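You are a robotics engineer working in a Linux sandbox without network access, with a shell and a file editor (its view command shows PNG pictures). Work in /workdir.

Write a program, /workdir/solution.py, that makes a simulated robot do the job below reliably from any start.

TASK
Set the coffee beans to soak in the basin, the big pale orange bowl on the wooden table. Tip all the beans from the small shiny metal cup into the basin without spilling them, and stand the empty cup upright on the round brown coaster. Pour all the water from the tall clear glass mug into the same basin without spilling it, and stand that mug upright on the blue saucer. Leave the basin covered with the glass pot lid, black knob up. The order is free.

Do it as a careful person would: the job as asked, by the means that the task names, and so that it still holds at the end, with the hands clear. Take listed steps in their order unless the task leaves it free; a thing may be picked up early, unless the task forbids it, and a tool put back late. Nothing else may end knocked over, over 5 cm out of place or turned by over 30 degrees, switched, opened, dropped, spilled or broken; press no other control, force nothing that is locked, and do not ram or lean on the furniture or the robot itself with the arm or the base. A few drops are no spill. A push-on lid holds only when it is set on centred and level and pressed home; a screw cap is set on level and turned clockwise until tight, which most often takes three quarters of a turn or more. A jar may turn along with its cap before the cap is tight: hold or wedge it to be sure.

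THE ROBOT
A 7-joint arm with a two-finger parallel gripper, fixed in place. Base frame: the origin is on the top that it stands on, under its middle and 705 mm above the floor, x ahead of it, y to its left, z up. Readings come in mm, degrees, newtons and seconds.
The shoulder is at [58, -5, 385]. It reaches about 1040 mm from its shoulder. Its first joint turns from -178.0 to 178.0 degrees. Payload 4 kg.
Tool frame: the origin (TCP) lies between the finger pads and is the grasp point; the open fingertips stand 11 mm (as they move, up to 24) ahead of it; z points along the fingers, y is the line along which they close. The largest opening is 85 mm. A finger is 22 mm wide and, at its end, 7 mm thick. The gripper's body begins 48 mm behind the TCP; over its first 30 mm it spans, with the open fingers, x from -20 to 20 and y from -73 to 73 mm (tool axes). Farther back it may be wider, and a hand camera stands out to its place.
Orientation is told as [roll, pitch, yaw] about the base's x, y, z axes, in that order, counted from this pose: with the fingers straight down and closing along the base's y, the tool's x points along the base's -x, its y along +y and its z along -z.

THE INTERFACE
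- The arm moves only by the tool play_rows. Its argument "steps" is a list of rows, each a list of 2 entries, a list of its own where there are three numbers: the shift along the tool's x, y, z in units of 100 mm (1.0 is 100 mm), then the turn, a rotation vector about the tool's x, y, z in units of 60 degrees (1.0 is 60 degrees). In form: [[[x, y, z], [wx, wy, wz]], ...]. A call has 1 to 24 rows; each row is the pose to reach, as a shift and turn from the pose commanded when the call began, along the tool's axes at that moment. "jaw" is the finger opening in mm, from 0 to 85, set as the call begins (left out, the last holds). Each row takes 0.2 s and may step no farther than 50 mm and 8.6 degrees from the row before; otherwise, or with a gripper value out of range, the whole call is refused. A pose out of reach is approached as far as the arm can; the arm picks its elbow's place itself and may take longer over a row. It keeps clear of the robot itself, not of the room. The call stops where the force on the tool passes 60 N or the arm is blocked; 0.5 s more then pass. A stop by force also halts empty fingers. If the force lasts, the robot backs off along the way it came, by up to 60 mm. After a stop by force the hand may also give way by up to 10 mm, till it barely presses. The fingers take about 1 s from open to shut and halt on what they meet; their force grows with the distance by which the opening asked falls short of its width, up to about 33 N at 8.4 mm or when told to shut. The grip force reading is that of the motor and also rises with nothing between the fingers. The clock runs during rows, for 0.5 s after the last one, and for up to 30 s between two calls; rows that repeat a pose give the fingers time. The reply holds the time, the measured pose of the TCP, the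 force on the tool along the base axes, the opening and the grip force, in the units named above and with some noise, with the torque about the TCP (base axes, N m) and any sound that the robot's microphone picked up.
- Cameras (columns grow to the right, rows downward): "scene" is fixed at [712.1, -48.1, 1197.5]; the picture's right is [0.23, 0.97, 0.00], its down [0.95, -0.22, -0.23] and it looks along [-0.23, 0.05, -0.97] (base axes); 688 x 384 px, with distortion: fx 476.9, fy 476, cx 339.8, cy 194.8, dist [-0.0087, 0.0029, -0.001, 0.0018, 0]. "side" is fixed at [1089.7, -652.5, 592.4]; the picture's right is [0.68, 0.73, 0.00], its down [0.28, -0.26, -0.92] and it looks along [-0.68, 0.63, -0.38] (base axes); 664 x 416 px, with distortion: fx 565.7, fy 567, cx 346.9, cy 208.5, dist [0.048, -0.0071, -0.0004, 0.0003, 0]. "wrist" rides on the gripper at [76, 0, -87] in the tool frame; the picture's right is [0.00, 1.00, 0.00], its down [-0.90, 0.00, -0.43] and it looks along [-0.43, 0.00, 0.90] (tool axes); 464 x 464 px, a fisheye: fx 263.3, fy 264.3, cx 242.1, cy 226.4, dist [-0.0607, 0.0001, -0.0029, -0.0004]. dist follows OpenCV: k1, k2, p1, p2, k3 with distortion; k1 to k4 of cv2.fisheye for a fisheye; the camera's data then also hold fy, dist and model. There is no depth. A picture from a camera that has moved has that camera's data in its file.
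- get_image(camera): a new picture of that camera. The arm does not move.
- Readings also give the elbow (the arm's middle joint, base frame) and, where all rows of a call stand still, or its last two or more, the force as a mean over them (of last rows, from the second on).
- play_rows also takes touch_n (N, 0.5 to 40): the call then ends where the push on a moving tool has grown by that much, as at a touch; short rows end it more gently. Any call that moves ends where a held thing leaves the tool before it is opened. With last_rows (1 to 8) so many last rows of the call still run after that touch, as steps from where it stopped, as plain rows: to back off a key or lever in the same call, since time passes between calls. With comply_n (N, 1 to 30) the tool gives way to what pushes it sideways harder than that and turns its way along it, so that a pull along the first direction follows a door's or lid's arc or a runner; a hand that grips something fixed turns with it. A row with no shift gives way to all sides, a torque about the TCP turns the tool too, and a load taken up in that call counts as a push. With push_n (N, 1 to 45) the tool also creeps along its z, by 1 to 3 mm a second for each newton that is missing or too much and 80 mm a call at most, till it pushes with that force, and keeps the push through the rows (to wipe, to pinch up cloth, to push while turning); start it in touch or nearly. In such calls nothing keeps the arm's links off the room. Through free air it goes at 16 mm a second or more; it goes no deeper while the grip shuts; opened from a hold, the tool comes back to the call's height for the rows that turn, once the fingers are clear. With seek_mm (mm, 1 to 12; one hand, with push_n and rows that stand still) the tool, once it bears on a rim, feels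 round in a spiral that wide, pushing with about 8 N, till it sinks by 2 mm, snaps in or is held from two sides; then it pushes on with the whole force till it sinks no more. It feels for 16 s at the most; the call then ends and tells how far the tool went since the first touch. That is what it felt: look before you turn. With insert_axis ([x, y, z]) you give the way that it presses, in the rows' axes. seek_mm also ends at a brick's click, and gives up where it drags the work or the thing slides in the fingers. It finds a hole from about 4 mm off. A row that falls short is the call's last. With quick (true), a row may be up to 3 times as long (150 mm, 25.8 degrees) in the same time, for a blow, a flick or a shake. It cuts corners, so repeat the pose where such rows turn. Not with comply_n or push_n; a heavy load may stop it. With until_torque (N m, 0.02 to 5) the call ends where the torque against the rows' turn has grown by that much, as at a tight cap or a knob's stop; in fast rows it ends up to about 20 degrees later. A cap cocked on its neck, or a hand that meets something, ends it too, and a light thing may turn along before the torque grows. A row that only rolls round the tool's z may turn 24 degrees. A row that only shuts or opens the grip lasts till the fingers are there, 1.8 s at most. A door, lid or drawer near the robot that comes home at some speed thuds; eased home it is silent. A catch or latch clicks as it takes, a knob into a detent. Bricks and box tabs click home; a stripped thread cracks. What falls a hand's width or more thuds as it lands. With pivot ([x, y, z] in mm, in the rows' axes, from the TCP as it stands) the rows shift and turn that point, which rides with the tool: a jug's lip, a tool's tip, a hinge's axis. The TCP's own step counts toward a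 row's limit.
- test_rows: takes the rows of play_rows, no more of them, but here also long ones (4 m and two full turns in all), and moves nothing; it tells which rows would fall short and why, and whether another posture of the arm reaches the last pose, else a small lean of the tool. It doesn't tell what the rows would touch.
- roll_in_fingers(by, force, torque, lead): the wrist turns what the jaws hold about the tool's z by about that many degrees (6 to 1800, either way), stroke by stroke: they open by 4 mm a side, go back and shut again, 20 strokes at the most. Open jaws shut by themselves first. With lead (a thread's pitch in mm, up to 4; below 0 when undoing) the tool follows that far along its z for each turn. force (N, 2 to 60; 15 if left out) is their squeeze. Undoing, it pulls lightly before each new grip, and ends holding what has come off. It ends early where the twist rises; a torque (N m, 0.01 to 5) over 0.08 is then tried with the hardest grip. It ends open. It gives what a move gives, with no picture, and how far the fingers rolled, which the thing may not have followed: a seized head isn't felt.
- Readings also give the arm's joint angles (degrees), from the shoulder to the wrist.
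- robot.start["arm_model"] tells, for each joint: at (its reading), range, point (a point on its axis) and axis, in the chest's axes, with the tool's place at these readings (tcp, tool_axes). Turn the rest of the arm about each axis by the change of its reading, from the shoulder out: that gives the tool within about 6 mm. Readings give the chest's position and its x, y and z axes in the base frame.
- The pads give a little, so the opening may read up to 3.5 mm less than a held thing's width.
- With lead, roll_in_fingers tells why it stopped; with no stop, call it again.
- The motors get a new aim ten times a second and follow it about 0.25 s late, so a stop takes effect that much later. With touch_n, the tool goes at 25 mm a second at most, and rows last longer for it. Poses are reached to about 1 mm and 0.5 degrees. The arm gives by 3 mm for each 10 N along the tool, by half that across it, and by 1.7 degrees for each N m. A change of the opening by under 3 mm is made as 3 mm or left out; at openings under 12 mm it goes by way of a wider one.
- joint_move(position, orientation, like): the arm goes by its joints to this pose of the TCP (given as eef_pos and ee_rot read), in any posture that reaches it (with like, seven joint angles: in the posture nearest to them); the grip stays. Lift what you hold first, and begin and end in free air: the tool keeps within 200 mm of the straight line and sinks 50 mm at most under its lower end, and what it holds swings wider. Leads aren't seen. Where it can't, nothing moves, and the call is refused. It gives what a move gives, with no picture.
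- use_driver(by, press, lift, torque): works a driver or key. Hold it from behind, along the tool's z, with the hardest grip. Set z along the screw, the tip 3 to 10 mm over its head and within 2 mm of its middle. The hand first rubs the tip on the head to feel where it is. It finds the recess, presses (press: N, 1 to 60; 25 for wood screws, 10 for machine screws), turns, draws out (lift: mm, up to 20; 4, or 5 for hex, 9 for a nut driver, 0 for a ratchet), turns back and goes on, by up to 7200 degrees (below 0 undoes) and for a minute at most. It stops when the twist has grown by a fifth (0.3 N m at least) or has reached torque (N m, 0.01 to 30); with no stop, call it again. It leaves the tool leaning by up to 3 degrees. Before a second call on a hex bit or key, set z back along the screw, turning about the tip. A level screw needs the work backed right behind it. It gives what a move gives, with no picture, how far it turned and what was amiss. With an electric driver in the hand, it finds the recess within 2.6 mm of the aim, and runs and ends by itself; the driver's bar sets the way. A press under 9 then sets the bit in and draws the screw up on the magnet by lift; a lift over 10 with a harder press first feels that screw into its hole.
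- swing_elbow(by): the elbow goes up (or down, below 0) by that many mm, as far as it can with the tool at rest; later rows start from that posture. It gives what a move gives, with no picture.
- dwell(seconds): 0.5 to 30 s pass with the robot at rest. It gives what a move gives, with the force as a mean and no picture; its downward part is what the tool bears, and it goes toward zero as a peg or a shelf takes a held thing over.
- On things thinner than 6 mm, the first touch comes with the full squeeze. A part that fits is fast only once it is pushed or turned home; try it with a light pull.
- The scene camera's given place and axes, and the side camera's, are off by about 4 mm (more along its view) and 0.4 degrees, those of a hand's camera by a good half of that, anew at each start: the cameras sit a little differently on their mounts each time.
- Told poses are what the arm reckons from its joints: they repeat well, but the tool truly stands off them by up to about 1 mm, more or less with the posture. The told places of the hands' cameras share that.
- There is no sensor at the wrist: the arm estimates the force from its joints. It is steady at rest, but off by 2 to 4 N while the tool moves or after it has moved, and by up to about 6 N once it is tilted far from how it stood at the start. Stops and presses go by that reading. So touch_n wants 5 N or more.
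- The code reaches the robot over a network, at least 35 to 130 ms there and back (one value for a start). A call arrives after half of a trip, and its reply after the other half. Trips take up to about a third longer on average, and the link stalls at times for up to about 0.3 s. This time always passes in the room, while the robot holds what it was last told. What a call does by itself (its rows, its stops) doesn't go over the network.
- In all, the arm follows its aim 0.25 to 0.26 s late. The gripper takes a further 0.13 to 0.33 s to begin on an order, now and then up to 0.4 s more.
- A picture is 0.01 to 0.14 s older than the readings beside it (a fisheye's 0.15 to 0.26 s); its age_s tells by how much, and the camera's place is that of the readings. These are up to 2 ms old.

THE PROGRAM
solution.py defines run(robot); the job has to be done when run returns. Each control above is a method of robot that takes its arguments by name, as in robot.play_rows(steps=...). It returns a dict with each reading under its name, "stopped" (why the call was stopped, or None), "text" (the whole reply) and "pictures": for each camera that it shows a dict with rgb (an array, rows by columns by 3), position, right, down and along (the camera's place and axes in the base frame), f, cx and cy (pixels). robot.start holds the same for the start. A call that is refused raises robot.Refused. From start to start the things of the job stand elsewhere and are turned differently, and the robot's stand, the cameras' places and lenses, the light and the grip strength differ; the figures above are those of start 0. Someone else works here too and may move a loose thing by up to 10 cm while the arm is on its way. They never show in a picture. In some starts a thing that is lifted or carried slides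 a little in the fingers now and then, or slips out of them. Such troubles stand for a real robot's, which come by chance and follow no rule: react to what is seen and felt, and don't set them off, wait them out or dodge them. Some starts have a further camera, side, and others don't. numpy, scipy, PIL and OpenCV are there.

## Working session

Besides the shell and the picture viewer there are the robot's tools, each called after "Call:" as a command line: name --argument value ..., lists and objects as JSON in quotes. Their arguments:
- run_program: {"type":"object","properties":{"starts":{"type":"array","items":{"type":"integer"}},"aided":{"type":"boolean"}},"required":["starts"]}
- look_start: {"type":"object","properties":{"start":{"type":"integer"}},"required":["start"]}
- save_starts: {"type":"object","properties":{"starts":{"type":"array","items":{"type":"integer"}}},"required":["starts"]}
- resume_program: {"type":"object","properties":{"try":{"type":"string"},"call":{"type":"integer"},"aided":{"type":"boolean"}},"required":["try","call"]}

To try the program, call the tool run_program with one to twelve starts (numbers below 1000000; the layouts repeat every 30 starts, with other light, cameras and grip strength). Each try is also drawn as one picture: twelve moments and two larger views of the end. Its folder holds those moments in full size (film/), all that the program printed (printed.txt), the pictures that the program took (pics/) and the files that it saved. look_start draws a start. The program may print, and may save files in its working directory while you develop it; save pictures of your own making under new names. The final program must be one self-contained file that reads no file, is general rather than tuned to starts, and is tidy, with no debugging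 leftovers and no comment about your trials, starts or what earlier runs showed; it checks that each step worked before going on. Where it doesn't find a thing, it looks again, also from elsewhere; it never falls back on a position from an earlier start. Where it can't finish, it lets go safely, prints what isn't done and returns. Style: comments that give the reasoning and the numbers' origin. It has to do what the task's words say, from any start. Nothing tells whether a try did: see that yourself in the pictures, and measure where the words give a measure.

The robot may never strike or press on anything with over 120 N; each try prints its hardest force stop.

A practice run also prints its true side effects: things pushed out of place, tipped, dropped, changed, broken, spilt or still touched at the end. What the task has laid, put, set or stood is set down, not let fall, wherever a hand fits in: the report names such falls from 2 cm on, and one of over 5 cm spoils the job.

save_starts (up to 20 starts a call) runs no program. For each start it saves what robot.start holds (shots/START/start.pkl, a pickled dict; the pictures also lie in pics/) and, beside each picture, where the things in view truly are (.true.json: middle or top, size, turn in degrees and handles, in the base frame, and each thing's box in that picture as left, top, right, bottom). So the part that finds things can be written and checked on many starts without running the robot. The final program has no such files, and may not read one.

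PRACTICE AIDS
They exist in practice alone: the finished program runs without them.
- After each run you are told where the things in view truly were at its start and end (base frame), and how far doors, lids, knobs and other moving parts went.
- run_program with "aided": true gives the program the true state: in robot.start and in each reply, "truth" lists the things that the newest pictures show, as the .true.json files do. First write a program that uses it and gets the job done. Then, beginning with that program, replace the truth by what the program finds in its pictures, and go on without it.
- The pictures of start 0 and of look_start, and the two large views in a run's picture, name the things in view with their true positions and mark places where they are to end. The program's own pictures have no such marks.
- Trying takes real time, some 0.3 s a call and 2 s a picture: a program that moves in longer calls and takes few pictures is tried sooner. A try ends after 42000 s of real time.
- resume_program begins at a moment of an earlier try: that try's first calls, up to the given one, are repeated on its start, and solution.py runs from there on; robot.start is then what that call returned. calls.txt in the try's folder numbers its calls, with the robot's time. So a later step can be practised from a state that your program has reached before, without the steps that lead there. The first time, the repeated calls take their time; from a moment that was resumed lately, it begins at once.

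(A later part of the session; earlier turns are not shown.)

```bash
cd /workdir; ls; wc -l src/* dev/*; cat build.sh; cat src/10_geometry.py src/20_planner.py
```

```text
__pycache__
build.sh
data.py
dev
kin0.py
m2.py
mock.py
mont.py
o1.txt
o2.txt
old
pics
runs
shots
show.py
solution.py
src
start0
t.py
tplan.py
tplan2.py
tv0.py
tv1.py
v
vw.py
    182 src/10_geometry.py
    329 src/20_planner.py
    139 src/30_arm.py
    158 src/40_vision.py
    110 src/45_things.py
    344 src/50_job.py
      0 dev/__pycache__
     51 dev/base.py
     17 dev/cam.py
     47 dev/exp1.py
     76 dev/harness.py
     28 dev/kin.py
   1481 total
#!/bin/sh
cd /workdir; if [ "$1" = dev ]; then cat src/*.py dev/harness.py > solution.py; else cat src/*.py > solution.py; fi; python3 -m py_compile solution.py && wc -l solution.py
import itertools
from dataclasses import dataclass, replace

import cv2
import numpy as np
from scipy import ndimage, optimize
from scipy.spatial.transform import Rotation

# ----------------------------------------------------------------------------------------------
# Geometry. Lengths are in mm and angles in degrees, in the base frame; the table top is z = 0.
# ----------------------------------------------------------------------------------------------

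UP = np.array([0.0, 0.0, 1.0])
FINGERS_DOWN = np.diag([-1.0, 1.0, -1.0])  # tool axes at ee_rot = [0, 0, 0]

# Outer radius and height of each thing, measured from pictures. The mug is without its handle.
SIZE = {"basin": (94, 86), "cup": (31.5, 70), "coaster": (48, 6),
        "mug": (39, 150), "saucer": (75, 16), "lid": (107, 56)}
HANDLE_REACH, HANDLE_TOP = 78, 130  # the mug's handle: from the mug's axis, and over its foot
# Where each thing is to end, and how high its foot stands there. The mug stands in the saucer's
# well, and the domed lid's edge hangs a little below the basin's rim.
TARGET = {"cup": "coaster", "mug": "saucer", "lid": "basin"}
SEAT = {"coaster": 6, "saucer": 5, "basin": 79}


def wrap(angle):
    return (np.asarray(angle, float) + 180) % 360 - 180


def heading(angle):
    """Level unit vector(s) at this azimuth."""
    a = np.radians(angle)
    return np.stack([np.cos(a), np.sin(a), np.zeros_like(a)], -1)


def azimuth(v):
    v = np.asarray(v, float)
    return np.degrees(np.arctan2(v[..., 1], v[..., 0]))


def turn(axis, angle):
    """Rotation matrices about unit axes; both arguments broadcast."""
    v = np.asarray(axis, float) * np.radians(angle)[..., None]
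    return Rotation.from_rotvec(v.reshape(-1, 3)).as_matrix().reshape(v.shape + (3,))


def rotvec(R):
    return Rotation.from_matrix(R.reshape(-1, 3, 3)).as_rotvec().reshape(R.shape[:-1])


def apply(R, v):
    return (R @ np.asarray(v, float)[..., None])[..., 0]


def at_height(xy, z):
    return np.array([xy[0], xy[1], z], float)


def distance(a, b):
    """Level distance between places."""
    return np.linalg.norm(np.asarray(a)[..., :2] - np.asarray(b)[..., :2], axis=-1)


def hand_axes(az, dip):
    """Tool axes with the fingers pointing along azimuth az, dip below level, camera on top."""
    level = np.array([[0.0, 0, 1], [0, -1, 0], [1, 0, 0]])
    return turn(UP, az) @ turn([0, 1, 0], dip) @ level


class Path:
    """Tool poses p[..., step, 3] and R[..., step, 3, 3]; leading axes hold alternatives."""

    def __init__(self, p, R):
        p, R = np.asarray(p, float), np.asarray(R, float)
        shape = np.broadcast_shapes(p.shape[:-1], R.shape[:-2], (1,))
        self.p, self.R = np.broadcast_to(p, shape + (3,)), np.broadcast_to(R, shape + (3, 3))

    def __len__(self):
        return self.p.shape[-2]

    def __add__(self, other):
        lead = np.broadcast_shapes(self.p.shape[:-2], other.p.shape[:-2])
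        p = [np.broadcast_to(a.p, lead + a.p.shape[-2:]) for a in (self, other)]
        R = [np.broadcast_to(a.R, lead + a.R.shape[-3:]) for a in (self, other)]
        return Path(np.concatenate(p, -2), np.concatenate(R, -3))

    def __getitem__(self, steps):
        return Path(self.p[..., steps, :], self.R[..., steps, :, :])

    def pick(self, index):
        return Path(self.p[index], self.R[index])

    def at(self, s):
        """Poses at the fractional steps s."""
        i = np.clip(np.floor(s).astype(int), 0, len(self) - 2)
        a, b, f = self[i], self[i + 1], (s - i)[:, None]
        w = rotvec(b.R @ a.R.swapaxes(-1, -2)) * f
        return Path(a.p + (b.p - a.p) * f, turn(w, np.degrees(1)) @ a.R)

    def split(self, parts):
        return self.at(np.linspace(0, len(self) - 1, parts * (len(self) - 1) + 1))

    def extent(self):
        """Length and turn of each step."""
        w = rotvec(self[1:].R @ self[:-1].R.swapaxes(-1, -2))
        return (np.linalg.norm(np.diff(self.p, axis=-2), axis=-1),
                np.degrees(np.linalg.norm(w, axis=-1)))


# ----------------------------------------------------------------------------------------------
# The arm's kinematics, to foresee which grasps and pours it can follow to their end.
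# ----------------------------------------------------------------------------------------------

class Kinematics:
    def __init__(self, start):
        model = start["arm_model"]
        chest, axes = np.array(start["chest position"]), np.array(start["chest axes"])
        self.zero, self.limits = np.array(model["at"]), np.array(model["range"], float)
        self.points = chest + np.array(model["point"]) @ axes
        self.axes = np.array(model["axis"]) @ axes
        self.axes /= np.linalg.norm(self.axes, axis=1, keepdims=True)
        self.tcp = chest + np.array(model["tcp"]) @ axes
        self.tool = Rotation.from_matrix((np.array(model["tool_axes"]) @ axes).T).as_matrix()
        self.shoulder = at_height(self.points[0], self.points[1, 2])
        chain = np.array([self.points[1], self.points[3], self.points[5], self.tcp])
        self.upper, self.fore, self.hand = np.linalg.norm(np.diff(chain, axis=0), axis=1)

    def forward(self, q):
        """TCP, tool axes, and each joint's point and axis, for joint angles q[n, 7]."""
        R, t = np.tile(np.eye(3), (len(q), 1, 1)), np.zeros((len(q), 3))
        points, axes = np.empty((2, len(q), 7, 3))
        change = np.radians(q - self.zero)[..., None, None]
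        for i in range(7):
            points[:, i], axes[:, i] = R @ self.points[i] + t, R @ self.axes[i]
            K = np.cross(np.eye(3), self.axes[i])
            R = R @ (np.eye(3) + np.sin(change[:, i]) * K + (1 - np.cos(change[:, i])) * (K @ K))
            t = points[:, i] - R @ self.points[i]
        return R @ self.tcp + t, R @ self.tool, points, axes

    def step(self, q, p, R):
        """One least-squares step toward the poses, which is close to how the arm itself moves.

        Also gives the pose error before the step (a radian counts as 300 mm) and the joint
        motion that a unit of tool motion costs, which soars near a singular posture.
        """
        tcp, tool, points, axes = self.forward(q)
        Jt = np.concatenate([np.cross(axes, tcp[:, None] - points) / 300, axes], -1)
        error = np.concatenate([(p - tcp) / 300, rotvec(R @ tool.swapaxes(1, 2))], -1)
        G = np.linalg.inv(Jt.swapaxes(1, 2) @ Jt + 4e-4 * np.eye(6))
        q = q + np.clip(np.degrees(apply(Jt, apply(G, error))), -40, 40)
        return (np.clip(q, *self.limits.T), 300 * np.linalg.norm(error, axis=1),
                np.sqrt(np.trace(G, axis1=1, axis2=2)))

    def postures(self, p, R):
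        """Elbow-up joint angles for poses p[n], R[n], and the index of the pose of each.

        The closed form for a spherical shoulder and wrist gives three leans of the elbow and
        both bends of the wrist; a few steps then take up the small offsets between the links.
        """
        combos = list(itertools.product(range(len(p)), (-35, 0, 35), (1, -1)))
        index, lean, bend = np.array(combos).T
        p, R, y = p[index], R[index], [0, 1, 0]
        u = p - self.hand * R[:, :, 2] - self.shoulder
        d = np.linalg.norm(u, axis=1)
        u /= d[:, None]

        def corner(a, b, opposite):
            return np.degrees(np.arccos(np.clip((a**2 + b**2 - opposite**2) / (2 * a * b), -1, 1)))

        def zyz(M, sign):
            return (azimuth(M[:, :2, 2] * sign), azimuth(M[:, 2, :2] * sign * [-1, 1]),
                    np.ravel(sign) * np.degrees(np.arccos(np.clip(M[:, 2, 2], -1, 1))))

        q4 = 180 - corner(self.upper, self.fore, d)
        rise = np.degrees(np.arccos(u[:, 2])) - corner(self.upper, d, self.fore)
        upper = turn(u, lean) @ turn(UP, azimuth(u)) @ turn(y, rise)
        q1, q3, q2 = zyz(upper, np.where(rise < 0, -1, 1)[:, None])
        q5, q7, q6 = zyz((upper @ turn(y, q4)).swapaxes(1, 2) @ R @ turn(UP, 180), bend[:, None])
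        q = np.clip(np.stack([q1, q2, -q3, q4, -q5, q6, -q7], 1), *self.limits.T)
        for _ in range(6):
            q, error, _ = self.step(q, p, R)
        return q[error < 1], index[error < 1]


# ----------------------------------------------------------------------------------------------
# Planning: many grasps, pours and set-downs are followed through with the kinematics, and the
# one that stays farthest from joint ends, singular postures and obstacles is taken.
# ----------------------------------------------------------------------------------------------

# Balls (x, y, z, radius; tool frame) that cover the open hand, measured from side pictures:
# fingers, linkage, palm, the box under it, the camera, the white module on top, the wrist.
HAND = np.array([(0, s * y, z, r) for s in (1, -1) for y, z, r in
                 ((48, 4, 14), (55, -25, 18), (55, -52, 23), (55, -78, 23))]
                + [(0, 0, -72, 30), (-34, 0, -102, 31), (82, 0, -97, 23), (54, 27, -150, 31),
                   (54, -27, -150, 31), (0, 0, -270, 50), (0, 0, -310, 65)]
                + [(0, 0, z, 42) for z in (-120, -155, -190, -230)], float)
CAMERA = np.array([76.0, 0, -87])  # the wrist camera in the tool frame
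LINK_RADIUS = 55
# The robot's own stand, measured from pictures: its plate, the camera pole and the arm's column.
PLATE_MIDDLE, PLATE_HALF, PLATE_TOP = np.array([22, 43]), np.array([112, 175]), 105
POSTS = [(-50, 165, 32, 1200), (60, 0, 55, 440)]
# Ground farther than this from every known thing may hold other things, up to about this high.
KNOWN_GROUND, CLUTTER_TOP = 170, 240
AZIMUTHS = np.arange(-180, 180, 15.0)
LIFT = 30  # a thing is held this far over its seat to check the grip, and before it is set down


@dataclass
class Grip:
    """How an upright thing is held: fingers dipping by `dip`, the TCP `height` over its foot."""
    name: str
    dip: float
    height: float
    handle: float = None  # azimuth of the handle, from the direction of the fingers

    def tool(self, foot, axes):
        """Tool poses for poses of the thing, whose x axis runs along the fingers."""
        return Path(foot + apply(axes, [0, 0, self.height]), axes @ hand_axes(0, self.dip))

    def upright(self, place, az, rise=0):
        return self.tool(place + rise * UP, turn(UP, np.asarray(az)[..., None]))

    def in_tool(self, points):
        """Points given from the thing's foot, in the tool frame."""
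        return (np.asarray(points) - [0, 0, self.height]) @ hand_axes(0, self.dip)

    def balls(self):
        """Balls that cover the held thing's outline, in the tool frame."""
        radius, top = SIZE[self.name]
        points = [(radius - 8) * heading(a) + [0, 0, z] for a in range(0, 360, 30)
                  for z in np.linspace(8, top - 8, 1 + top // 35)]
        if self.handle is not None:
            points += [(HANDLE_REACH - 8) * heading(self.handle) + [0, 0, z]
                       for z in (45, 70, 95, HANDLE_TOP - 8)]
        return np.column_stack([self.in_tool(points), np.full(len(points), 10.0)])


# The vessels are held from the side near their centres of mass, so that they don't swivel when
# tipped. The cup's grips dip enough to keep the wrist off the table, the mug's little enough to
# keep the palm off the glass. The lid is held by its knob, with the fingertips just off its dome.
GRIPS = {"cup": [Grip("cup", 25, 42), Grip("cup", 35, 42)],
         "mug": [Grip("mug", 18, 76), Grip("mug", 18, 92)],
         "lid": [Grip("lid", 90, 56), Grip("lid", 65, 57)]}
RIM_GRIPS = [Grip("mug", 25, 143), Grip("mug", 40, 142)]  # over the handle, to turn the mug by
# Beans have left the cup by a tilt of 110 degrees and water the mug by 100; 20 more make sure.
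LAST_TILT = {"cup": 130, "mug": 120}
POUR_SIDES = {"cup": range(-60, 61, 30), "mug": range(-90, 91, 30)}  # from the fingers' direction


def place_balls(balls, p, R):
    return p[..., None, :] + balls[:, :3] @ R.swapaxes(-1, -2)


def gap_to_post(points, x, y, radius, top):
    beside = np.hypot(points[..., 0] - x, points[..., 1] - y) - radius
    above = points[..., 2] - top
    return np.where((beside > 0) & (above > 0), np.hypot(beside, above), np.maximum(beside, above))


def shortfall(value, enough):
    """A cost of 0 where the value is enough, growing to 1 as it falls to zero."""
    return np.maximum(1 - value / enough, 0) ** 2


def cheapest(options, keep):
    return sorted(options, key=lambda option: option[0])[:keep]


class Planner:
    def __init__(self, kinematics, where):
        self.kin = kinematics
        self.where = where  # name -> the middle of each thing's foot, kept up by the caller

    def seat(self, target):
        return at_height(self.where[target], SEAT[target])

    def posts(self, ignore):
        """The things as upright cylinders; the lid as its flat glass and its knob."""
        found = []
        for name, (x, y, foot) in self.where.items():
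            if name not in ignore:
                shapes = {"lid": [(SIZE["lid"][0], 28), (20, SIZE["lid"][1])],
                          "mug": [SIZE["mug"], (HANDLE_REACH, HANDLE_TOP)]}.get(name, [SIZE[name]])
                found += [(x, y, radius, foot + top) for radius, top in shapes]
        return found

    def clearance(self, points, radii, ignore):
        """Least gap between the balls and the things on the table or the robot's stand."""
        outside = np.abs(points[..., :2] - PLATE_MIDDLE) - PLATE_HALF
        outside = np.concatenate([outside, points[..., 2:] - PLATE_TOP], -1)
        gap = np.linalg.norm(np.maximum(outside, 0), axis=-1)
        for post in POSTS + self.posts(ignore):
            gap = np.minimum(gap, gap_to_post(points, *post))
        return (gap - radii).min(-1)

    def posture_cost(self, q, ignore=(), load=None):
        """Cost of the postures q[n, 7]; infinite where one is at a joint's end or too near."""
        tcp, tool, joints, _ = self.kin.forward(q)
        hand = place_balls(HAND, tcp, tool)
        fore = joints[:, 5:6] + (joints[:, 3:4] - joints[:, 5:6]) * np.linspace(0.2, 1, 5)[:, None]
        upper = joints[:, 3:4] + (joints[:, 1:2] - joints[:, 3:4]) * np.c_[[0.2, 0.4]]
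        balls = np.concatenate([hand, fore, upper], 1)
        radii = np.concatenate([HAND[:, 3], np.full(7, LINK_RADIUS)])
        gap = np.minimum(self.clearance(balls, radii, ignore), (balls[..., 2] - radii).min(1) + 10)
        if load is not None:
            gap = np.minimum(gap, self.clearance(place_balls(load, tcp, tool), load[:, 3], ignore))
        known = np.array([place[:2] for place in self.where.values()] + [PLATE_MIDDLE])
        astray = distance(balls[:, :, None], known).min(-1) + radii
        depth = np.minimum(astray - KNOWN_GROUND, CLUTTER_TOP - (balls[..., 2] - radii)).max(1)
        margin = np.minimum(q - self.kin.limits[:, 0], self.kin.limits[:, 1] - q).min(1)
        cost = (4 * shortfall(gap, 40) + 4 * shortfall(margin, 25)
                + (np.maximum(depth, 0) / 100) ** 2 + shortfall(joints[:, 3, 2] - 250, 250) * 4)
        return np.where((gap < 4) | (margin < 3), np.inf, cost)

    def follow(self, q, path, ignore=(), load=None):
        """Follow path[n] from the postures q[n]: the postures at the end and the worst cost."""
        lead = np.broadcast_shapes(q.shape[:-1], path.p.shape[:-2], (1,))
        q, cost = np.broadcast_to(q, lead + (7,)).copy(), np.zeros(lead)
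        p = np.broadcast_to(path.p, lead + path.p.shape[-2:])
        R = np.broadcast_to(path.R, lead + path.R.shape[-3:])
        for i in range(len(path)):
            live = np.flatnonzero(np.isfinite(cost))
            if not len(live):
                break
            now = q[live]
            for _ in range(3):
                now, error, effort = self.kin.step(now, p[live, i], R[live, i])
            here = self.posture_cost(now, ignore, load) + (effort / 8) ** 2
            q[live], cost[live] = now, np.maximum(cost[live], np.where(error > 3, np.inf, here))
        return q, cost

    # -- paths ---------------------------------------------------------------------------------

    def swing(self, start, end, steps=12):
        """Paths between poses that differ by a turn about the vertical, curving round the column."""
        f = np.linspace(0, 1, steps + 1)
        a, b = start.p - self.kin.shoulder, end.p - self.kin.shoulder
        sweep = wrap(azimuth(b) - azimuth(a))
        reach = np.hypot(a[..., 0], a[..., 1]) * (1 - f) + np.hypot(b[..., 0], b[..., 1]) * f
        height = a[..., 2] * (1 - f) + b[..., 2] * f
        p = reach[..., None] * heading(azimuth(a) + sweep * f) + height[..., None] * UP
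        yaw = sweep + wrap(azimuth(end.R[..., 1]) - azimuth(start.R[..., 1]) - sweep)
        return Path(self.kin.shoulder + p, turn(UP, yaw * f) @ start.R)

    def carry(self, grip, start, end):
        """From the pose `start` straight up, round the column, and down to `end`.

        The foot clears by 35 mm the basin and whatever stands within a hand's length of the way.
        """
        way = self.swing(start, end).p.reshape(-1, 3)
        foot = 35 + max([SIZE["basin"][1]] + [
            top for x, y, radius, top in self.posts([grip.name])
            if distance(way, (x, y)).min() < radius + 150])
        a, b = (Path(np.maximum(e.p, [-np.inf, -np.inf, foot + grip.height]), e.R)
                for e in (start, end))
        return (start + a).split(2)[:-1] + self.swing(a, b) + (b + end).split(2)[1:]

    @staticmethod
    def approach(grip, place, az):
        """Four poses: looking down on the thing, drawn back, 85 mm short of it, and round it."""
        grasp, top = grip.upright(place, az), place[2] + SIZE[grip.name][1]
        ready = Path(grasp.p - 85 * grasp.R[..., 2], grasp.R)
        # From a dip of 45 degrees on, the camera sees straight down past the palm. The view is
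        # from 20 mm short of the axis and 180 mm over the top, with the fingers 50 mm above it.
        az = np.asarray(az)[..., None]
        axes = hand_axes(az, max(grip.dip, 45))
        view = Path(at_height(place, top + 180) - 20 * heading(az) - apply(axes, CAMERA), axes)
        back = Path(np.maximum(ready.p, [-np.inf, -np.inf, top + 45]),
                    hand_axes(az, max(grip.dip, 35)))
        return view + back + ready + grasp

    def tipping(self, grip, az, side):
        """Tip the vessel toward `side` of the fingers' direction az, with its lip over the basin.

        The lip stays 25 mm short of the basin's middle, as what leaves it flies on a little, and
        at each tilt it is as low as keeps vessel and hand 14 mm clear of the rim. Gives a pose
        for every 10 degrees, and the lip's mean height from 70 degrees on, where pouring begins.
        """
        radius, top = SIZE[grip.name]
        tilts = np.arange(0, LAST_TILT[grip.name] + 1, 10.0)
        axes = turn(heading(side + 90), tilts)
        feet = -25 * heading(side) - apply(axes, radius * heading(side) + top * UP)
        local = grip.tool(feet, axes)
        balls = np.vstack([HAND, grip.balls()])
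        points, room = place_balls(balls, local.p, local.R), balls[:, 3] + 14
        beside = np.maximum(np.hypot(points[..., 0], points[..., 1]) - SIZE["basin"][0], 0)
        over_rim = SIZE["basin"][1] + np.sqrt(np.maximum(room**2 - beside**2, 0))
        lip = (np.where(beside < room, over_rim, room + 15) - points[..., 2]).max(1)
        yaw = turn(UP, np.asarray(az)[..., None])
        feet = self.where["basin"] + apply(yaw, feet + lip[:, None] * UP)
        return grip.tool(feet, yaw @ axes), lip[tilts >= 70].mean()

    # -- choices, each as a list of tuples that begin with their cost, cheapest first ------------

    def overviews(self, place, q):
        """Postures with the camera 430 mm over a place and the hand over all: (cost, posture)."""
        az, dip = np.array(list(itertools.product(AZIMUTHS[::2], (45.0, 65.0, 85.0)))).T
        axes = hand_axes(az, dip)
        postures, index = self.kin.postures(at_height(place, 430) - apply(axes, CAMERA), axes)
        if not len(postures):
            return []
        cost = self.posture_cost(postures) + np.abs(postures - q).max(1) / 100
        cost += shortfall(dip[index] - 45, 20)  # at a low dip the fingers hide more of the ground
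        return cheapest([(c, posture) for c, posture in zip(cost, postures) if np.isfinite(c)], 4)

    def lookouts(self, grip, q, start, target, pitches):
        """Poses near `start` that show the target past the held thing: (cost, pose).

        The camera's line of sight along the fingers passes 20 degrees clear of a held cup.
        """
        options = np.array(list(itertools.product((-30, 0, 30), pitches, (30, 110))), float)
        axes = hand_axes(azimuth(start.R[0, :, 1]) + 90 + options[:, 0], grip.dip + options[:, 1])
        cameras = start.p[0] + options[:, 2:] * UP + apply(axes, CAMERA)
        sight = apply(axes @ turn([0, 1, 0], -6), UP)
        spot = at_height(self.where[target], SIZE[target][1])
        cameras = spot + sight * (cameras[:, 2:] - spot[2]) / sight[:, 2:]
        poses = Path((cameras - apply(axes, CAMERA))[:, None], axes[:, None])
        way = (start + poses).split(5)
        cost = self.follow(q, way[1:], [grip.name], grip.balls())[1]
        cost += sum(part.sum(1) for part in way.extent()) / 200
        return cheapest([(cost[i], poses.pick(i)) for i in np.flatnonzero(np.isfinite(cost))], 2)

    def grasps(self, grips, azimuths):
        """Ways to reach and lift: (cost, grip, azimuth, first posture, last posture)."""
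        found = []
        for grip in grips:
            place = self.where[grip.name]
            path = self.approach(grip, place, azimuths) + grip.upright(place, azimuths, LIFT)
            first, index = self.kin.postures(path.p[:, 0], path.R[:, 0])
            if len(first):
                last, cost = self.follow(first, path.split(2).pick(index), [grip.name])
                found += [(cost[i], grip, azimuths[index[i]], first[i], last[i])
                          for i in np.flatnonzero(np.isfinite(cost))]
        return cheapest(found, None)

    def pours(self, grip, q, start):
        """Ways to carry from the pose `start` and pour: (cost, azimuth, side, posture over basin)."""
        found = []
        for side in POUR_SIDES[grip.name]:
            if grip.handle is not None and abs(wrap(side - grip.handle)) < 60:
                continue  # the handle would hang under the stream
            tips, lip = self.tipping(grip, AZIMUTHS, side)
            wrists = tips.p - self.kin.hand * tips.R[..., 2] - self.kin.shoulder
            reach = np.linalg.norm(wrists, axis=-1).max(1)
            k = np.flatnonzero(reach < self.kin.upper + self.kin.fore)
            if not len(k):
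                continue
            way = self.carry(grip, start, tips[:1].pick(k))
            over, cost = self.follow(q, way[1:], [grip.name], grip.balls())
            cost += self.follow(over, tips.pick(k), [grip.name, "basin"], grip.balls())[1]
            cost += (lip - 100) / 40  # the longer the fall, the more splash
            cost += way.extent()[1].sum(1) / 300  # less turning on the way is calmer
            found += [(cost[i], AZIMUTHS[k[i]], side, over[i])
                      for i in np.flatnonzero(np.isfinite(cost))]
        return cheapest(found, 6)

    def set_downs(self, grip, q, start, seat, ignore):
        """Ways to carry from the pose `start` to a seat, set down and leave: (cost, azimuth)."""
        way = self.carry(grip, start, grip.upright(seat, AZIMUTHS, LIFT))
        over, cost = self.follow(q, way[1:], ignore, grip.balls())
        cost += self.follow(over, self.approach(grip, seat, AZIMUTHS)[::-1].split(2), ignore)[1]
        cost += way.extent()[1].sum(1) / 300
        return cheapest([(c, az) for c, az in zip(cost, AZIMUTHS) if np.isfinite(c)], 6)

    def errands(self, name, pour, handle=None):
        """Grasps that go on to a pour, if asked, and a set-down: (cost, grip, azimuth, posture).

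        The mug's handle has to point away from the hand: within 55 degrees it stays beyond the
        fingertips, and up to 80 they enter its opening, which is 65 mm high.
        """
        azimuths = AZIMUTHS if handle is None else handle + np.arange(-80, 81, 10.0)
        options = []
        for cost, grip, az, first, lifted in self.grasps(GRIPS[name], azimuths):
            if handle is not None:
                grip = replace(grip, handle=float(wrap(handle - az)))
                cost += max(abs(grip.handle) - 55, 0) / 20 + (grip.height - 76) / 40
            if cost < 5:
                options.append((cost, grip, az, first, lifted))
        found, target = [], TARGET[name]
        for cost, grip, az, first, lifted in cheapest(options, 30):
            if len(found) >= 16:
                break
            start = grip.upright(self.where[name], az, LIFT)
            stages = [(0, lifted, start)] if not pour else [
                (more, over, self.tipping(grip, az_over, side)[0][:1])
                for more, az_over, side, over in self.pours(grip, lifted, start)[:1]]
            for more, q, pose in stages:
                for last, _ in self.set_downs(grip, q, pose, self.seat(target), [name, target])[:1]:
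                    found.append((cost + more + last, grip, az, first))
        return cheapest(found, 4)

    def twists(self, handle):
        """Ways to turn the mug on the spot until it can be taken: (cost, grip, az, posture, turn)."""
        place, found = self.where["mug"], []
        wanted = np.array([(c, az) for c, _, az, _, _ in self.grasps(GRIPS["mug"], AZIMUTHS)])
        if not len(wanted):
            return []
        # From 55 to 115 degrees off the fingers' direction, the handle would lie under a finger.
        offsets = np.r_[np.arange(-50, 51, 10.0), np.arange(120, 241, 10.0)]
        turns = np.r_[np.arange(-120, -10, 10.0), np.arange(20, 121, 10.0)]
        off = np.abs(wrap(handle + turns[:, None] - wanted[:, 1]))
        left = (wanted[:, 0] + np.maximum(off - 50, 0) / 12).min(1) + np.abs(turns) / 100
        for cost, grip, az, first, lifted in self.grasps(RIM_GRIPS, handle - offsets)[:24]:
            grip = replace(grip, handle=float(wrap(handle - az)))
            way = grip.tool(place + 3 * UP, turn(UP, az + np.outer(turns, np.linspace(0, 1, 9))))
            q, more = self.follow(lifted, way, ["mug"], grip.balls())
            leave = self.approach(grip, place, az + turns)[::-1]
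            total = cost + np.maximum(more, self.follow(q, leave, ["mug"])[1]) + left
            if np.isfinite(total.min()):
                found.append((total.min(), grip, az, first, turns[total.argmin()]))
        return cheapest(found, 4)wc: dev/__pycache__: Is a directory
```

```bash
cd /workdir; cat src/30_arm.py src/40_vision.py src/45_things.py
```

```text
# ----------------------------------------------------------------------------------------------
# Moving the arm.
# ----------------------------------------------------------------------------------------------

class Setback(Exception):
    """A step did not work; the job looks afresh and tries it again."""


class Arm:
    ROW_TIME, MOST_ROWS = 0.2, 24

    def __init__(self, robot, planner):
        self.robot, self.planner, self.kin = robot, planner, planner.kin
        self.note(robot.start)

    def note(self, reply):
        self.reply = reply
        self.p, self.q = np.array(reply["eef_pos"], float), np.array(reply["joint angles"], float)
        roll_pitch_yaw = Rotation.from_euler("xyz", reply["ee_rot"], degrees=True)
        self.R = roll_pitch_yaw.as_matrix() @ FINGERS_DOWN
        self.gap = reply["finger_gap"]
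        return reply["stopped"]

    @property
    def here(self):
        return Path(self.p, self.R)

    def shifted(self, by):
        return Path(self.p + by, self.R)

    def rows(self, path):
        """Poses as rows: shifts in units of 100 mm and turns in units of 60 degrees."""
        shifts = (path.p - self.p) @ self.R / 100
        turns = np.degrees(rotvec(self.R.T @ path.R)) / 60
        return np.stack([shifts, turns], 1).tolist()

    def move(self, path, speed=170, spin=30, **options):
        """Go through the poses at up to `speed` mm/s and `spin` deg/s; tells why it stopped, if so.

        The arm rests between two calls, so each call eases in and out over two rows.
        """
        path = self.here + path
        length, angle = path.extent()
        clock = np.r_[0, np.cumsum(np.maximum(length / speed, angle / spin) + 1e-6)] / self.ROW_TIME
        calls = int(np.ceil(clock[-1] / (self.MOST_ROWS - 2)))
        count = int(np.ceil(clock[-1] / calls)) + 2
        pace = np.minimum(np.minimum(np.arange(count), np.arange(count)[::-1]) + 1, 3)
        for call in range(calls):
            times = (call + np.cumsum(pace) / pace.sum()) * clock[-1] / calls
            part = path.at(np.interp(times, clock, np.arange(len(path))))
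            stopped = self.note(self.robot.play_rows(steps=self.rows(part), **options))
            if stopped:
                return stopped
        return None

    def go(self, path, **options):
        """A move that has to arrive."""
        stopped = self.move(path, **options)
        length, angle = (self.here + path[-1:]).extent()
        if stopped or length[0] > 8 or angle[0] > 4:
            raise Setback(f"a move fell short ({stopped or 'out of reach'})")

    def can_follow(self, path):
        """Ask the arm whether it could go through these poses, thinned out to one call's rows."""
        steps = np.unique(np.linspace(0, len(path) - 1, self.MOST_ROWS).round().astype(int))
        try:
            reply = self.robot.test_rows(steps=self.rows(path[steps]))
        except self.robot.Refused:
            return False
        return "every row is in reach" in reply["text"]

    def jaw(self, opening):
        """Set the fingers; seven rows at rest cover their delay and about 1 s of travel."""
        rest = [[[0, 0, 0], [0, 0, 0]]] * 7
        self.note(self.robot.play_rows(steps=rest, jaw=opening))
        return self.gap

    def rest(self, seconds):
        self.note(self.robot.dwell(seconds=seconds))

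    def travel(self, goal):
        """Take the empty hand to the posture `goal` by the joints; tells whether there is a way.

        It goes directly if that is clear, else over the top.
        """
        def raised(q):  # upper arm nearer upright, which lifts the hand and draws it in
            return q * [1, 0.3, 1, 0.85, 1, 1, 1]

        def lifted(q, height):
            p, R = self.kin.forward(q[None])[:2]
            p = p + max(height - p[0, 2], 0) * UP
            for _ in range(6):
                q = self.kin.step(q.reshape(1, 7), p, R)[0][0]
            return q

        def middle(a, b):  # elbow over the shoulder, hand half way out
            return np.array([(a[0] + b[0]) / 2, 10, 0, 85, (a[4] + b[4]) / 2,
                             (a[5] + b[5]) / 2, (a[6] + b[6]) / 2])

        a, b = lifted(self.q, 380), lifted(goal, 380)
        routes = [[], [a], [b], [a, b], [raised(self.q), raised(goal)], [a, middle(a, b), b],
                  [a, raised(a), raised(b), b]]
        best = (np.inf, None)
        for stops in routes:
            corners = [self.q] + stops + [goal]
            q = np.vstack([np.linspace(u, v, 16) for u, v in zip(corners, corners[1:])])
            tcp = self.kin.forward(q)[0]
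            cost = self.planner.posture_cost(q[1:]).max() + 0.3 * len(stops)
            cost += max(min(tcp[0, 2], tcp[-1, 2], 280) - tcp[:, 2].min(), 0) / 10
            if cost < best[0]:
                best = (cost, corners)
        if best[1] is None:
            return False
        for u, v in zip(best[1], best[1][1:]):
            self.joint_leg(u, v)
        return True

    def joint_leg(self, start, goal):
        """joint_move allows a bow of 200 mm and a sag of 50, so wide swings are halved."""
        if np.abs(goal - start).max() < 1:
            return
        tcp, tool = self.kin.forward(np.linspace(start, goal, 12))[:2]
        bow = np.linalg.norm(tcp - np.linspace(tcp[0], tcp[-1], 12), axis=1).max()
        if bow < 130 and tcp[:, 2].min() > min(tcp[0, 2], tcp[-1, 2]) - 30:
            angles = Rotation.from_matrix(tool[-1] @ FINGERS_DOWN).as_euler("xyz", degrees=True)
            try:
                stopped = self.note(self.robot.joint_move(
                    position=tcp[-1].tolist(), orientation=angles.tolist(), like=goal.tolist()))
            except self.robot.Refused as refusal:
                if np.abs(goal - start).max() < 40:
                    raise Setback(f"the arm refused a move ({refusal})")
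            else:
                if stopped:
                    raise Setback(f"a move fell short ({stopped})")
                return
        self.joint_leg(start, (start + goal) / 2)
        self.joint_leg((start + goal) / 2, goal)


# ----------------------------------------------------------------------------------------------
# Seeing. Everything in the job is round and of known size, so a picture is redrawn as a map of a
# level plane, where a thing's outline at that height is a true circle, and searched for circles.
# ----------------------------------------------------------------------------------------------

def ball_points(balls):
    """Points on the surfaces of balls (x, y, z, radius): array[ball, point, 3]."""
    ways = np.array([w for w in itertools.product((-1, 0, 1), repeat=3) if any(w)], float)
    ways /= np.linalg.norm(ways, axis=1, keepdims=True)
    balls = np.asarray(balls, float)
    return balls[:, None, :3] + balls[:, None, 3:] * ways


def box_points(x, y, z):
    return np.array(list(itertools.product(*(np.linspace(*span, 5) for span in (x, y, z)))))


def cylinder_points(xy, radius, heights):
    return np.vstack([at_height(xy, z) + radius * heading(np.arange(0, 360, 10)) for z in heights])


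def gripper_parts(gap):
    """Convex parts of the gripper as the wrist camera sees it, as points in the tool frame."""
    half = gap / 2
    parts = [box_points((-22, 22), (-40, 40), (-90, -46))]
    for s in (1, -1):
        ahead = 13 * np.sqrt(max(1 - (gap / 85) ** 2, 0))  # closing fingers also move forward
        knuckle = box_points((-20, 20), (half - 3, half + 32), (-45 + ahead, -20 + ahead))
        root = box_points((-20, 20), (5, 75), (-90, -78))
        parts += [box_points((-13, 13), (half - 2, half + 16), (-28, 14 + ahead)) * [1, s, 1],
                  np.vstack([knuckle, root]) * [1, s, 1]]
    return parts


class Picture:
    def __init__(self, data, shift=(0, 0, 0)):
        self.rgb, self.lens = np.ascontiguousarray(data["rgb"], np.uint8), data
        self.position = np.array(data["position"], float) + shift
        self.axes = np.array([data["right"], data["down"], data["along"]], float)
        self.fisheye = data.get("model") == "fisheye"
        self.clear = np.ones(self.rgb.shape[:2], np.uint8)  # 0 where something hides the table
        if self.fisheye:  # its corners are black beyond about 250 pixels from the middle
            v, u = np.indices(self.clear.shape)
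            self.clear[np.hypot(u - data["cx"], v - data["cy"]) > 0.95 * data["f"]] = 0

    def project(self, points):
        """Pixels of points in the base frame; far outside the picture if behind the camera."""
        q = (np.asarray(points, float) - self.position) @ self.axes.T
        lens, d = self.lens, np.r_[self.lens.get("dist", []), np.zeros(5)]
        if self.fisheye:
            r = np.hypot(q[..., 0], q[..., 1]) + 1e-9
            theta = np.minimum(np.arctan2(r, q[..., 2]), 1.3)
            t = theta**2
            scale = theta * (1 + t * (d[0] + t * (d[1] + t * (d[2] + t * d[3])))) / r
            x, y = q[..., 0] * scale, q[..., 1] * scale
        else:
            x, y = (q[..., i] / np.maximum(q[..., 2], 1) for i in (0, 1))
            r2 = np.minimum(x * x + y * y, 3)
            scale = 1 + r2 * (d[0] + r2 * (d[1] + r2 * d[4]))
            tx, ty = np.clip(x, -2, 2), np.clip(y, -2, 2)
            x = x * scale + 2 * d[2] * tx * ty + d[3] * (r2 + 2 * tx * tx)
            y = y * scale + 2 * d[3] * tx * ty + d[2] * (r2 + 2 * ty * ty)
        pixels = [lens["f"] * x + lens["cx"], lens.get("fy", lens["f"]) * y + lens["cy"]]
        return np.clip(np.stack(pixels, -1), -2e4, 2e4).astype(np.float32)

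    def hide(self, parts):
        """Leave out what these convex parts, each given by points, cover in the picture."""
        for points in parts:
            hull = cv2.convexHull(self.project(points).round().astype(np.int32))
            cv2.fillConvexPoly(self.clear, hull, 0)

    def sample(self, points):
        """Colours at an array[rows, columns, 3] of points, and whether each is in clear view."""
        uv = self.project(points)
        colours = cv2.remap(self.rgb, uv, None, cv2.INTER_CUBIC, borderMode=cv2.BORDER_REPLICATE)
        return colours.astype(np.float32), cv2.remap(self.clear, uv, None, cv2.INTER_NEAREST) > 0

    def grain(self, point):
        """Size of a pixel at this point, in mm."""
        return np.linalg.norm(point - self.position) / self.lens["f"]


class Map:
    """A square of the level plane at height z, with `cell` mm to a pixel."""

    def __init__(self, picture, middle, half, z, cell):
        n = int(np.ceil(half / cell))
        self.cell, self.origin = cell, np.asarray(middle[:2], float) - n * cell
        y, x = np.indices((2 * n + 1, 2 * n + 1)) * cell
        self.xy = self.origin + np.stack([x, y], -1)
        rgb, clear = picture.sample(np.dstack([self.xy, np.full(x.shape, z)]))
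        self.clear = ndimage.binary_erosion(clear, iterations=2).astype(np.float32)
        # In logarithms, brightness and colour cast are mere offsets; 25 tames the dark's noise.
        self.log = np.log(rgb + 25)
        red, green, blue = np.moveaxis(self.log, -1, 0)
        self.light, self.blue = self.log.mean(-1), blue - red
        self.green = green - (red + blue) / 2

    def read(self, values, xy):
        pixels = ((xy - self.origin) / self.cell).astype(np.float32)
        return cv2.remap(values, pixels, None, cv2.INTER_LINEAR)

    def correlate(self, values, kernel):
        return cv2.filter2D(values * self.clear, -1, kernel.astype(np.float32),
                            borderType=cv2.BORDER_CONSTANT)

    def polar(self, radius):
        n = int(radius / self.cell) + 4
        y, x = (np.indices((2 * n + 1, 2 * n + 1)) - n) * self.cell
        return np.hypot(x, y), np.arctan2(y, x)

    def mean(self, values, inner, outer):
        """Mean of the values over a band round each pixel."""
        r, _ = self.polar(outer)
        band = (r >= inner) & (r <= outer)
        return self.correlate(values, band) / np.maximum(self.correlate(np.float32(1), band), 1)

    def edges(self, faint):
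        """Direction of the edge at each pixel as a doubled angle, in full from `faint` on.

        Doubling makes light and dark edges alike, as a glass rim is both by turns.
        """
        smooth = cv2.GaussianBlur(self.log, (0, 0), 0.7)
        gx, gy = (cv2.Sobel(smooth, -1, *order) / 8 for order in ((1, 0), (0, 1)))
        # Differences in hue count double: wood grain is mostly one of brightness.
        gx, gy = (2 * g - g.mean(-1, keepdims=True) for g in (gx, gy))
        xx, yy, xy = (cv2.GaussianBlur((a * b).mean(-1), (0, 0), 0.7)
                      for a, b in ((gx, gx), (gy, gy), (gx, gy)))
        power = xx + yy + faint**2
        return (xx - yy) / power, 2 * xy / power

    def circle(self, radius, width, faint=0.015):
        """How well a circle round each pixel runs along edges (up to 1), and how much is in view.

        Straight grain adds as much as it takes away round a circle, so bare wood scores about 0.
        """
        r, angle = self.polar(radius + 2 * width)
        ring = np.exp(-0.5 * ((r - radius) / max(width, 0.6 * self.cell)) ** 2)
        ring /= ring.sum()
        c, s = self.edges(faint)
        seen = self.correlate(np.float32(1), ring)
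        total = self.correlate(c, ring * np.cos(2 * angle)) + self.correlate(s, ring * np.sin(2 * angle))
        return total / np.maximum(seen, 0.5), seen

    def peaks(self, score, count, apart=40):
        """The highest peaks as (score, xy), each placed between pixels by a parabola."""
        score, found = score.copy(), []
        for _ in range(count):
            row, col = np.unravel_index(score[1:-1, 1:-1].argmax(), np.subtract(score.shape, 2))
            patch = score[row:row + 3, col:col + 3]
            shift = [np.clip((c - a) / max(4 * b - 2 * a - 2 * c, 1e-9), -0.5, 0.5)
                     for a, b, c in (patch[1], patch[:, 1])]
            xy = self.xy[row + 1, col + 1] + self.cell * np.array(shift)
            found.append((float(patch[1, 1]), xy))
            score[np.linalg.norm(self.xy - xy, axis=-1) < apart] = -1
        return found


def ramp(value, none, full):
    """0 at `none`, 1 at `full`, linear between."""
    return np.clip((value - none) / (full - none), 0, 1)


# Each thing's clearest circle: its radius, and its height over the thing's foot.
OUTLINE = {"basin": (93, 85), "cup": (30.5, 70), "coaster": (47.5, 5),
           "mug": (37.5, 149), "saucer": (74, 15), "lid": (18.5, 52)}


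class Search:
    """Where a thing may stand in one picture: a score from 0 to 1 for each place on a map.

    The colour limits lie well outside the spread of the things' colours, in logarithms, over
    pictures in many lights: bluishness (blue over red) is about -0.7 for the table's wood, -0.5
    for basin and coaster, -0.1 for grey and +0.4 for the saucer.
    """

    def __init__(self, picture, middle, half, cell):
        self.picture, self.middle, self.half, self.cell = picture, middle, half, cell

    def map(self, z):
        return Map(self.picture, self.middle, self.half, self.middle[2] + z, self.cell)

    def outline(self, radius, z):
        """A map, the circle score on it, and brightness and bluishness inside and round the circle."""
        m = self.map(z)
        score, seen = m.circle(radius, 1.2)
        inside = [m.mean(v, 0, 0.85 * radius) for v in (m.light, m.blue)]
        around = [m.mean(v, radius + 6, radius + 22) for v in (m.light, m.blue)]
        return m, np.maximum(score, 0) * ramp(seen, 0.2, 0.4), inside, around

    def cup(self):
        """With beans in it, it is black inside, and stands out against wood."""
        m, score, (light, _), (light_around, blue_around) = self.outline(29, 70)
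        return m, score * ramp(light_around - light, 0.6, 1.0) * ramp(blue_around, -0.1, -0.25)

    def empty_cup(self):
        m, score, (_, blue), (_, blue_around) = self.outline(*OUTLINE["cup"])
        return m, score * ramp(blue - blue_around, 0.0, 0.15)

    def coaster(self):
        """Evenly brown, darker and less yellow than the table."""
        radius = OUTLINE["coaster"][0]
        m, score, (light, blue), (light_around, _) = self.outline(*OUTLINE["coaster"])
        spread = np.sqrt(np.maximum(m.mean(m.light**2, 0, 0.85 * radius) - light**2, 0))
        green = m.mean(m.green, 0, 0.85 * radius) - m.mean(m.green, radius + 6, radius + 22)
        return m, (score * ramp(light_around - light, -0.1, 0.02) * ramp(blue, -0.2, -0.35)
                   * ramp(spread, 0.13, 0.07) * ramp(green, -0.005, -0.025))

    def saucer(self):
        m, score, (light, blue), (_, blue_around) = self.outline(*OUTLINE["saucer"])
        return m, (score * ramp(blue, 0, 0.12) * ramp(blue - blue_around, 0.1, 0.3)
                   * ramp(light, 4.2, 4.6))

    def basin(self):
        """Its wall is orange, and less yellow than the table."""
        m, score, _, _ = self.outline(*OUTLINE["basin"])
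        return m, (score * ramp(m.mean(m.blue, 70, 86), -0.1, -0.22)
                   * ramp(m.mean(m.green, 70, 86), 0.01, -0.01))

    def lid(self):
        """A black knob with the steel rim round it."""
        m, score, (light, _), (light_around, _) = self.outline(*OUTLINE["lid"])
        rim = np.maximum(self.map(4).circle(106, 2)[0], 0)
        rim = ndimage.maximum_filter(rim, 1 + 2 * int(4 / self.cell))
        return m, np.sqrt(score * rim) * ramp(light_around - light, 0.2, 0.5)

    def empty_mug(self):
        m = self.map(OUTLINE["mug"][1])
        rim, seen = m.circle(OUTLINE["mug"][0], 1.2, faint=0.01)
        return m, np.maximum(rim, 0) * ramp(seen, 0.2, 0.4)

    def mug(self):
        """The glass rim, and under it the water, which shows as a grey disc 40 to 65 mm up."""
        m, rim = self.empty_mug()
        water = 0
        for z in (42, 51, 60):
            _, score, (light, blue), (light_around, blue_around) = self.outline(35, z)
            grey = ramp(blue - blue_around, 0.0, 0.08) * ramp(light_around - light, 0.6, 0.4)
            grey *= ramp(blue, 0.1, 0) * ramp(blue_around, -0.15, -0.3)
            water = np.maximum(water, score * grey)
        return m, np.sqrt(rim * ndimage.maximum_filter(water, 1 + 2 * int(2 / self.cell)))


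def refine(picture, name, place):
    """The thing's place from its outline alone, on a map as fine as the picture."""
    radius, z = OUTLINE[name]
    cell = max(0.8 * picture.grain(place + z * UP), 0.6)
    m = Map(picture, place, radius + 16, place[2] + z, cell)
    score = np.where(distance(m.xy, place) < 7, m.circle(radius, 1.2, faint=0.03)[0], -1)
    return at_height(m.peaks(score, 1)[0][1], place[2])


def handle_direction(picture, place):
    """Azimuth of the mug's handle, from above: its top is a strip 10 mm wide that runs outward."""
    m = Map(picture, place, 100, place[2] + HANDLE_TOP - 7, 0.8)
    angles = np.arange(-180, 180, 2.0)
    fields = m.edges(0.01)

    def along(offset):
        xy = (place + np.arange(49, 73)[:, None, None] * heading(angles)
              + offset * heading(angles + 90))[..., :2]
        c, s = (m.read(field * m.clear, xy).mean(0) for field in fields)
        return -c * np.cos(np.radians(2 * angles)) - s * np.sin(np.radians(2 * angles))

    score = np.minimum(along(4.5), along(-4.5)) - (along(13) + along(-13)) / 2
    return float(angles[score.argmax()])
```

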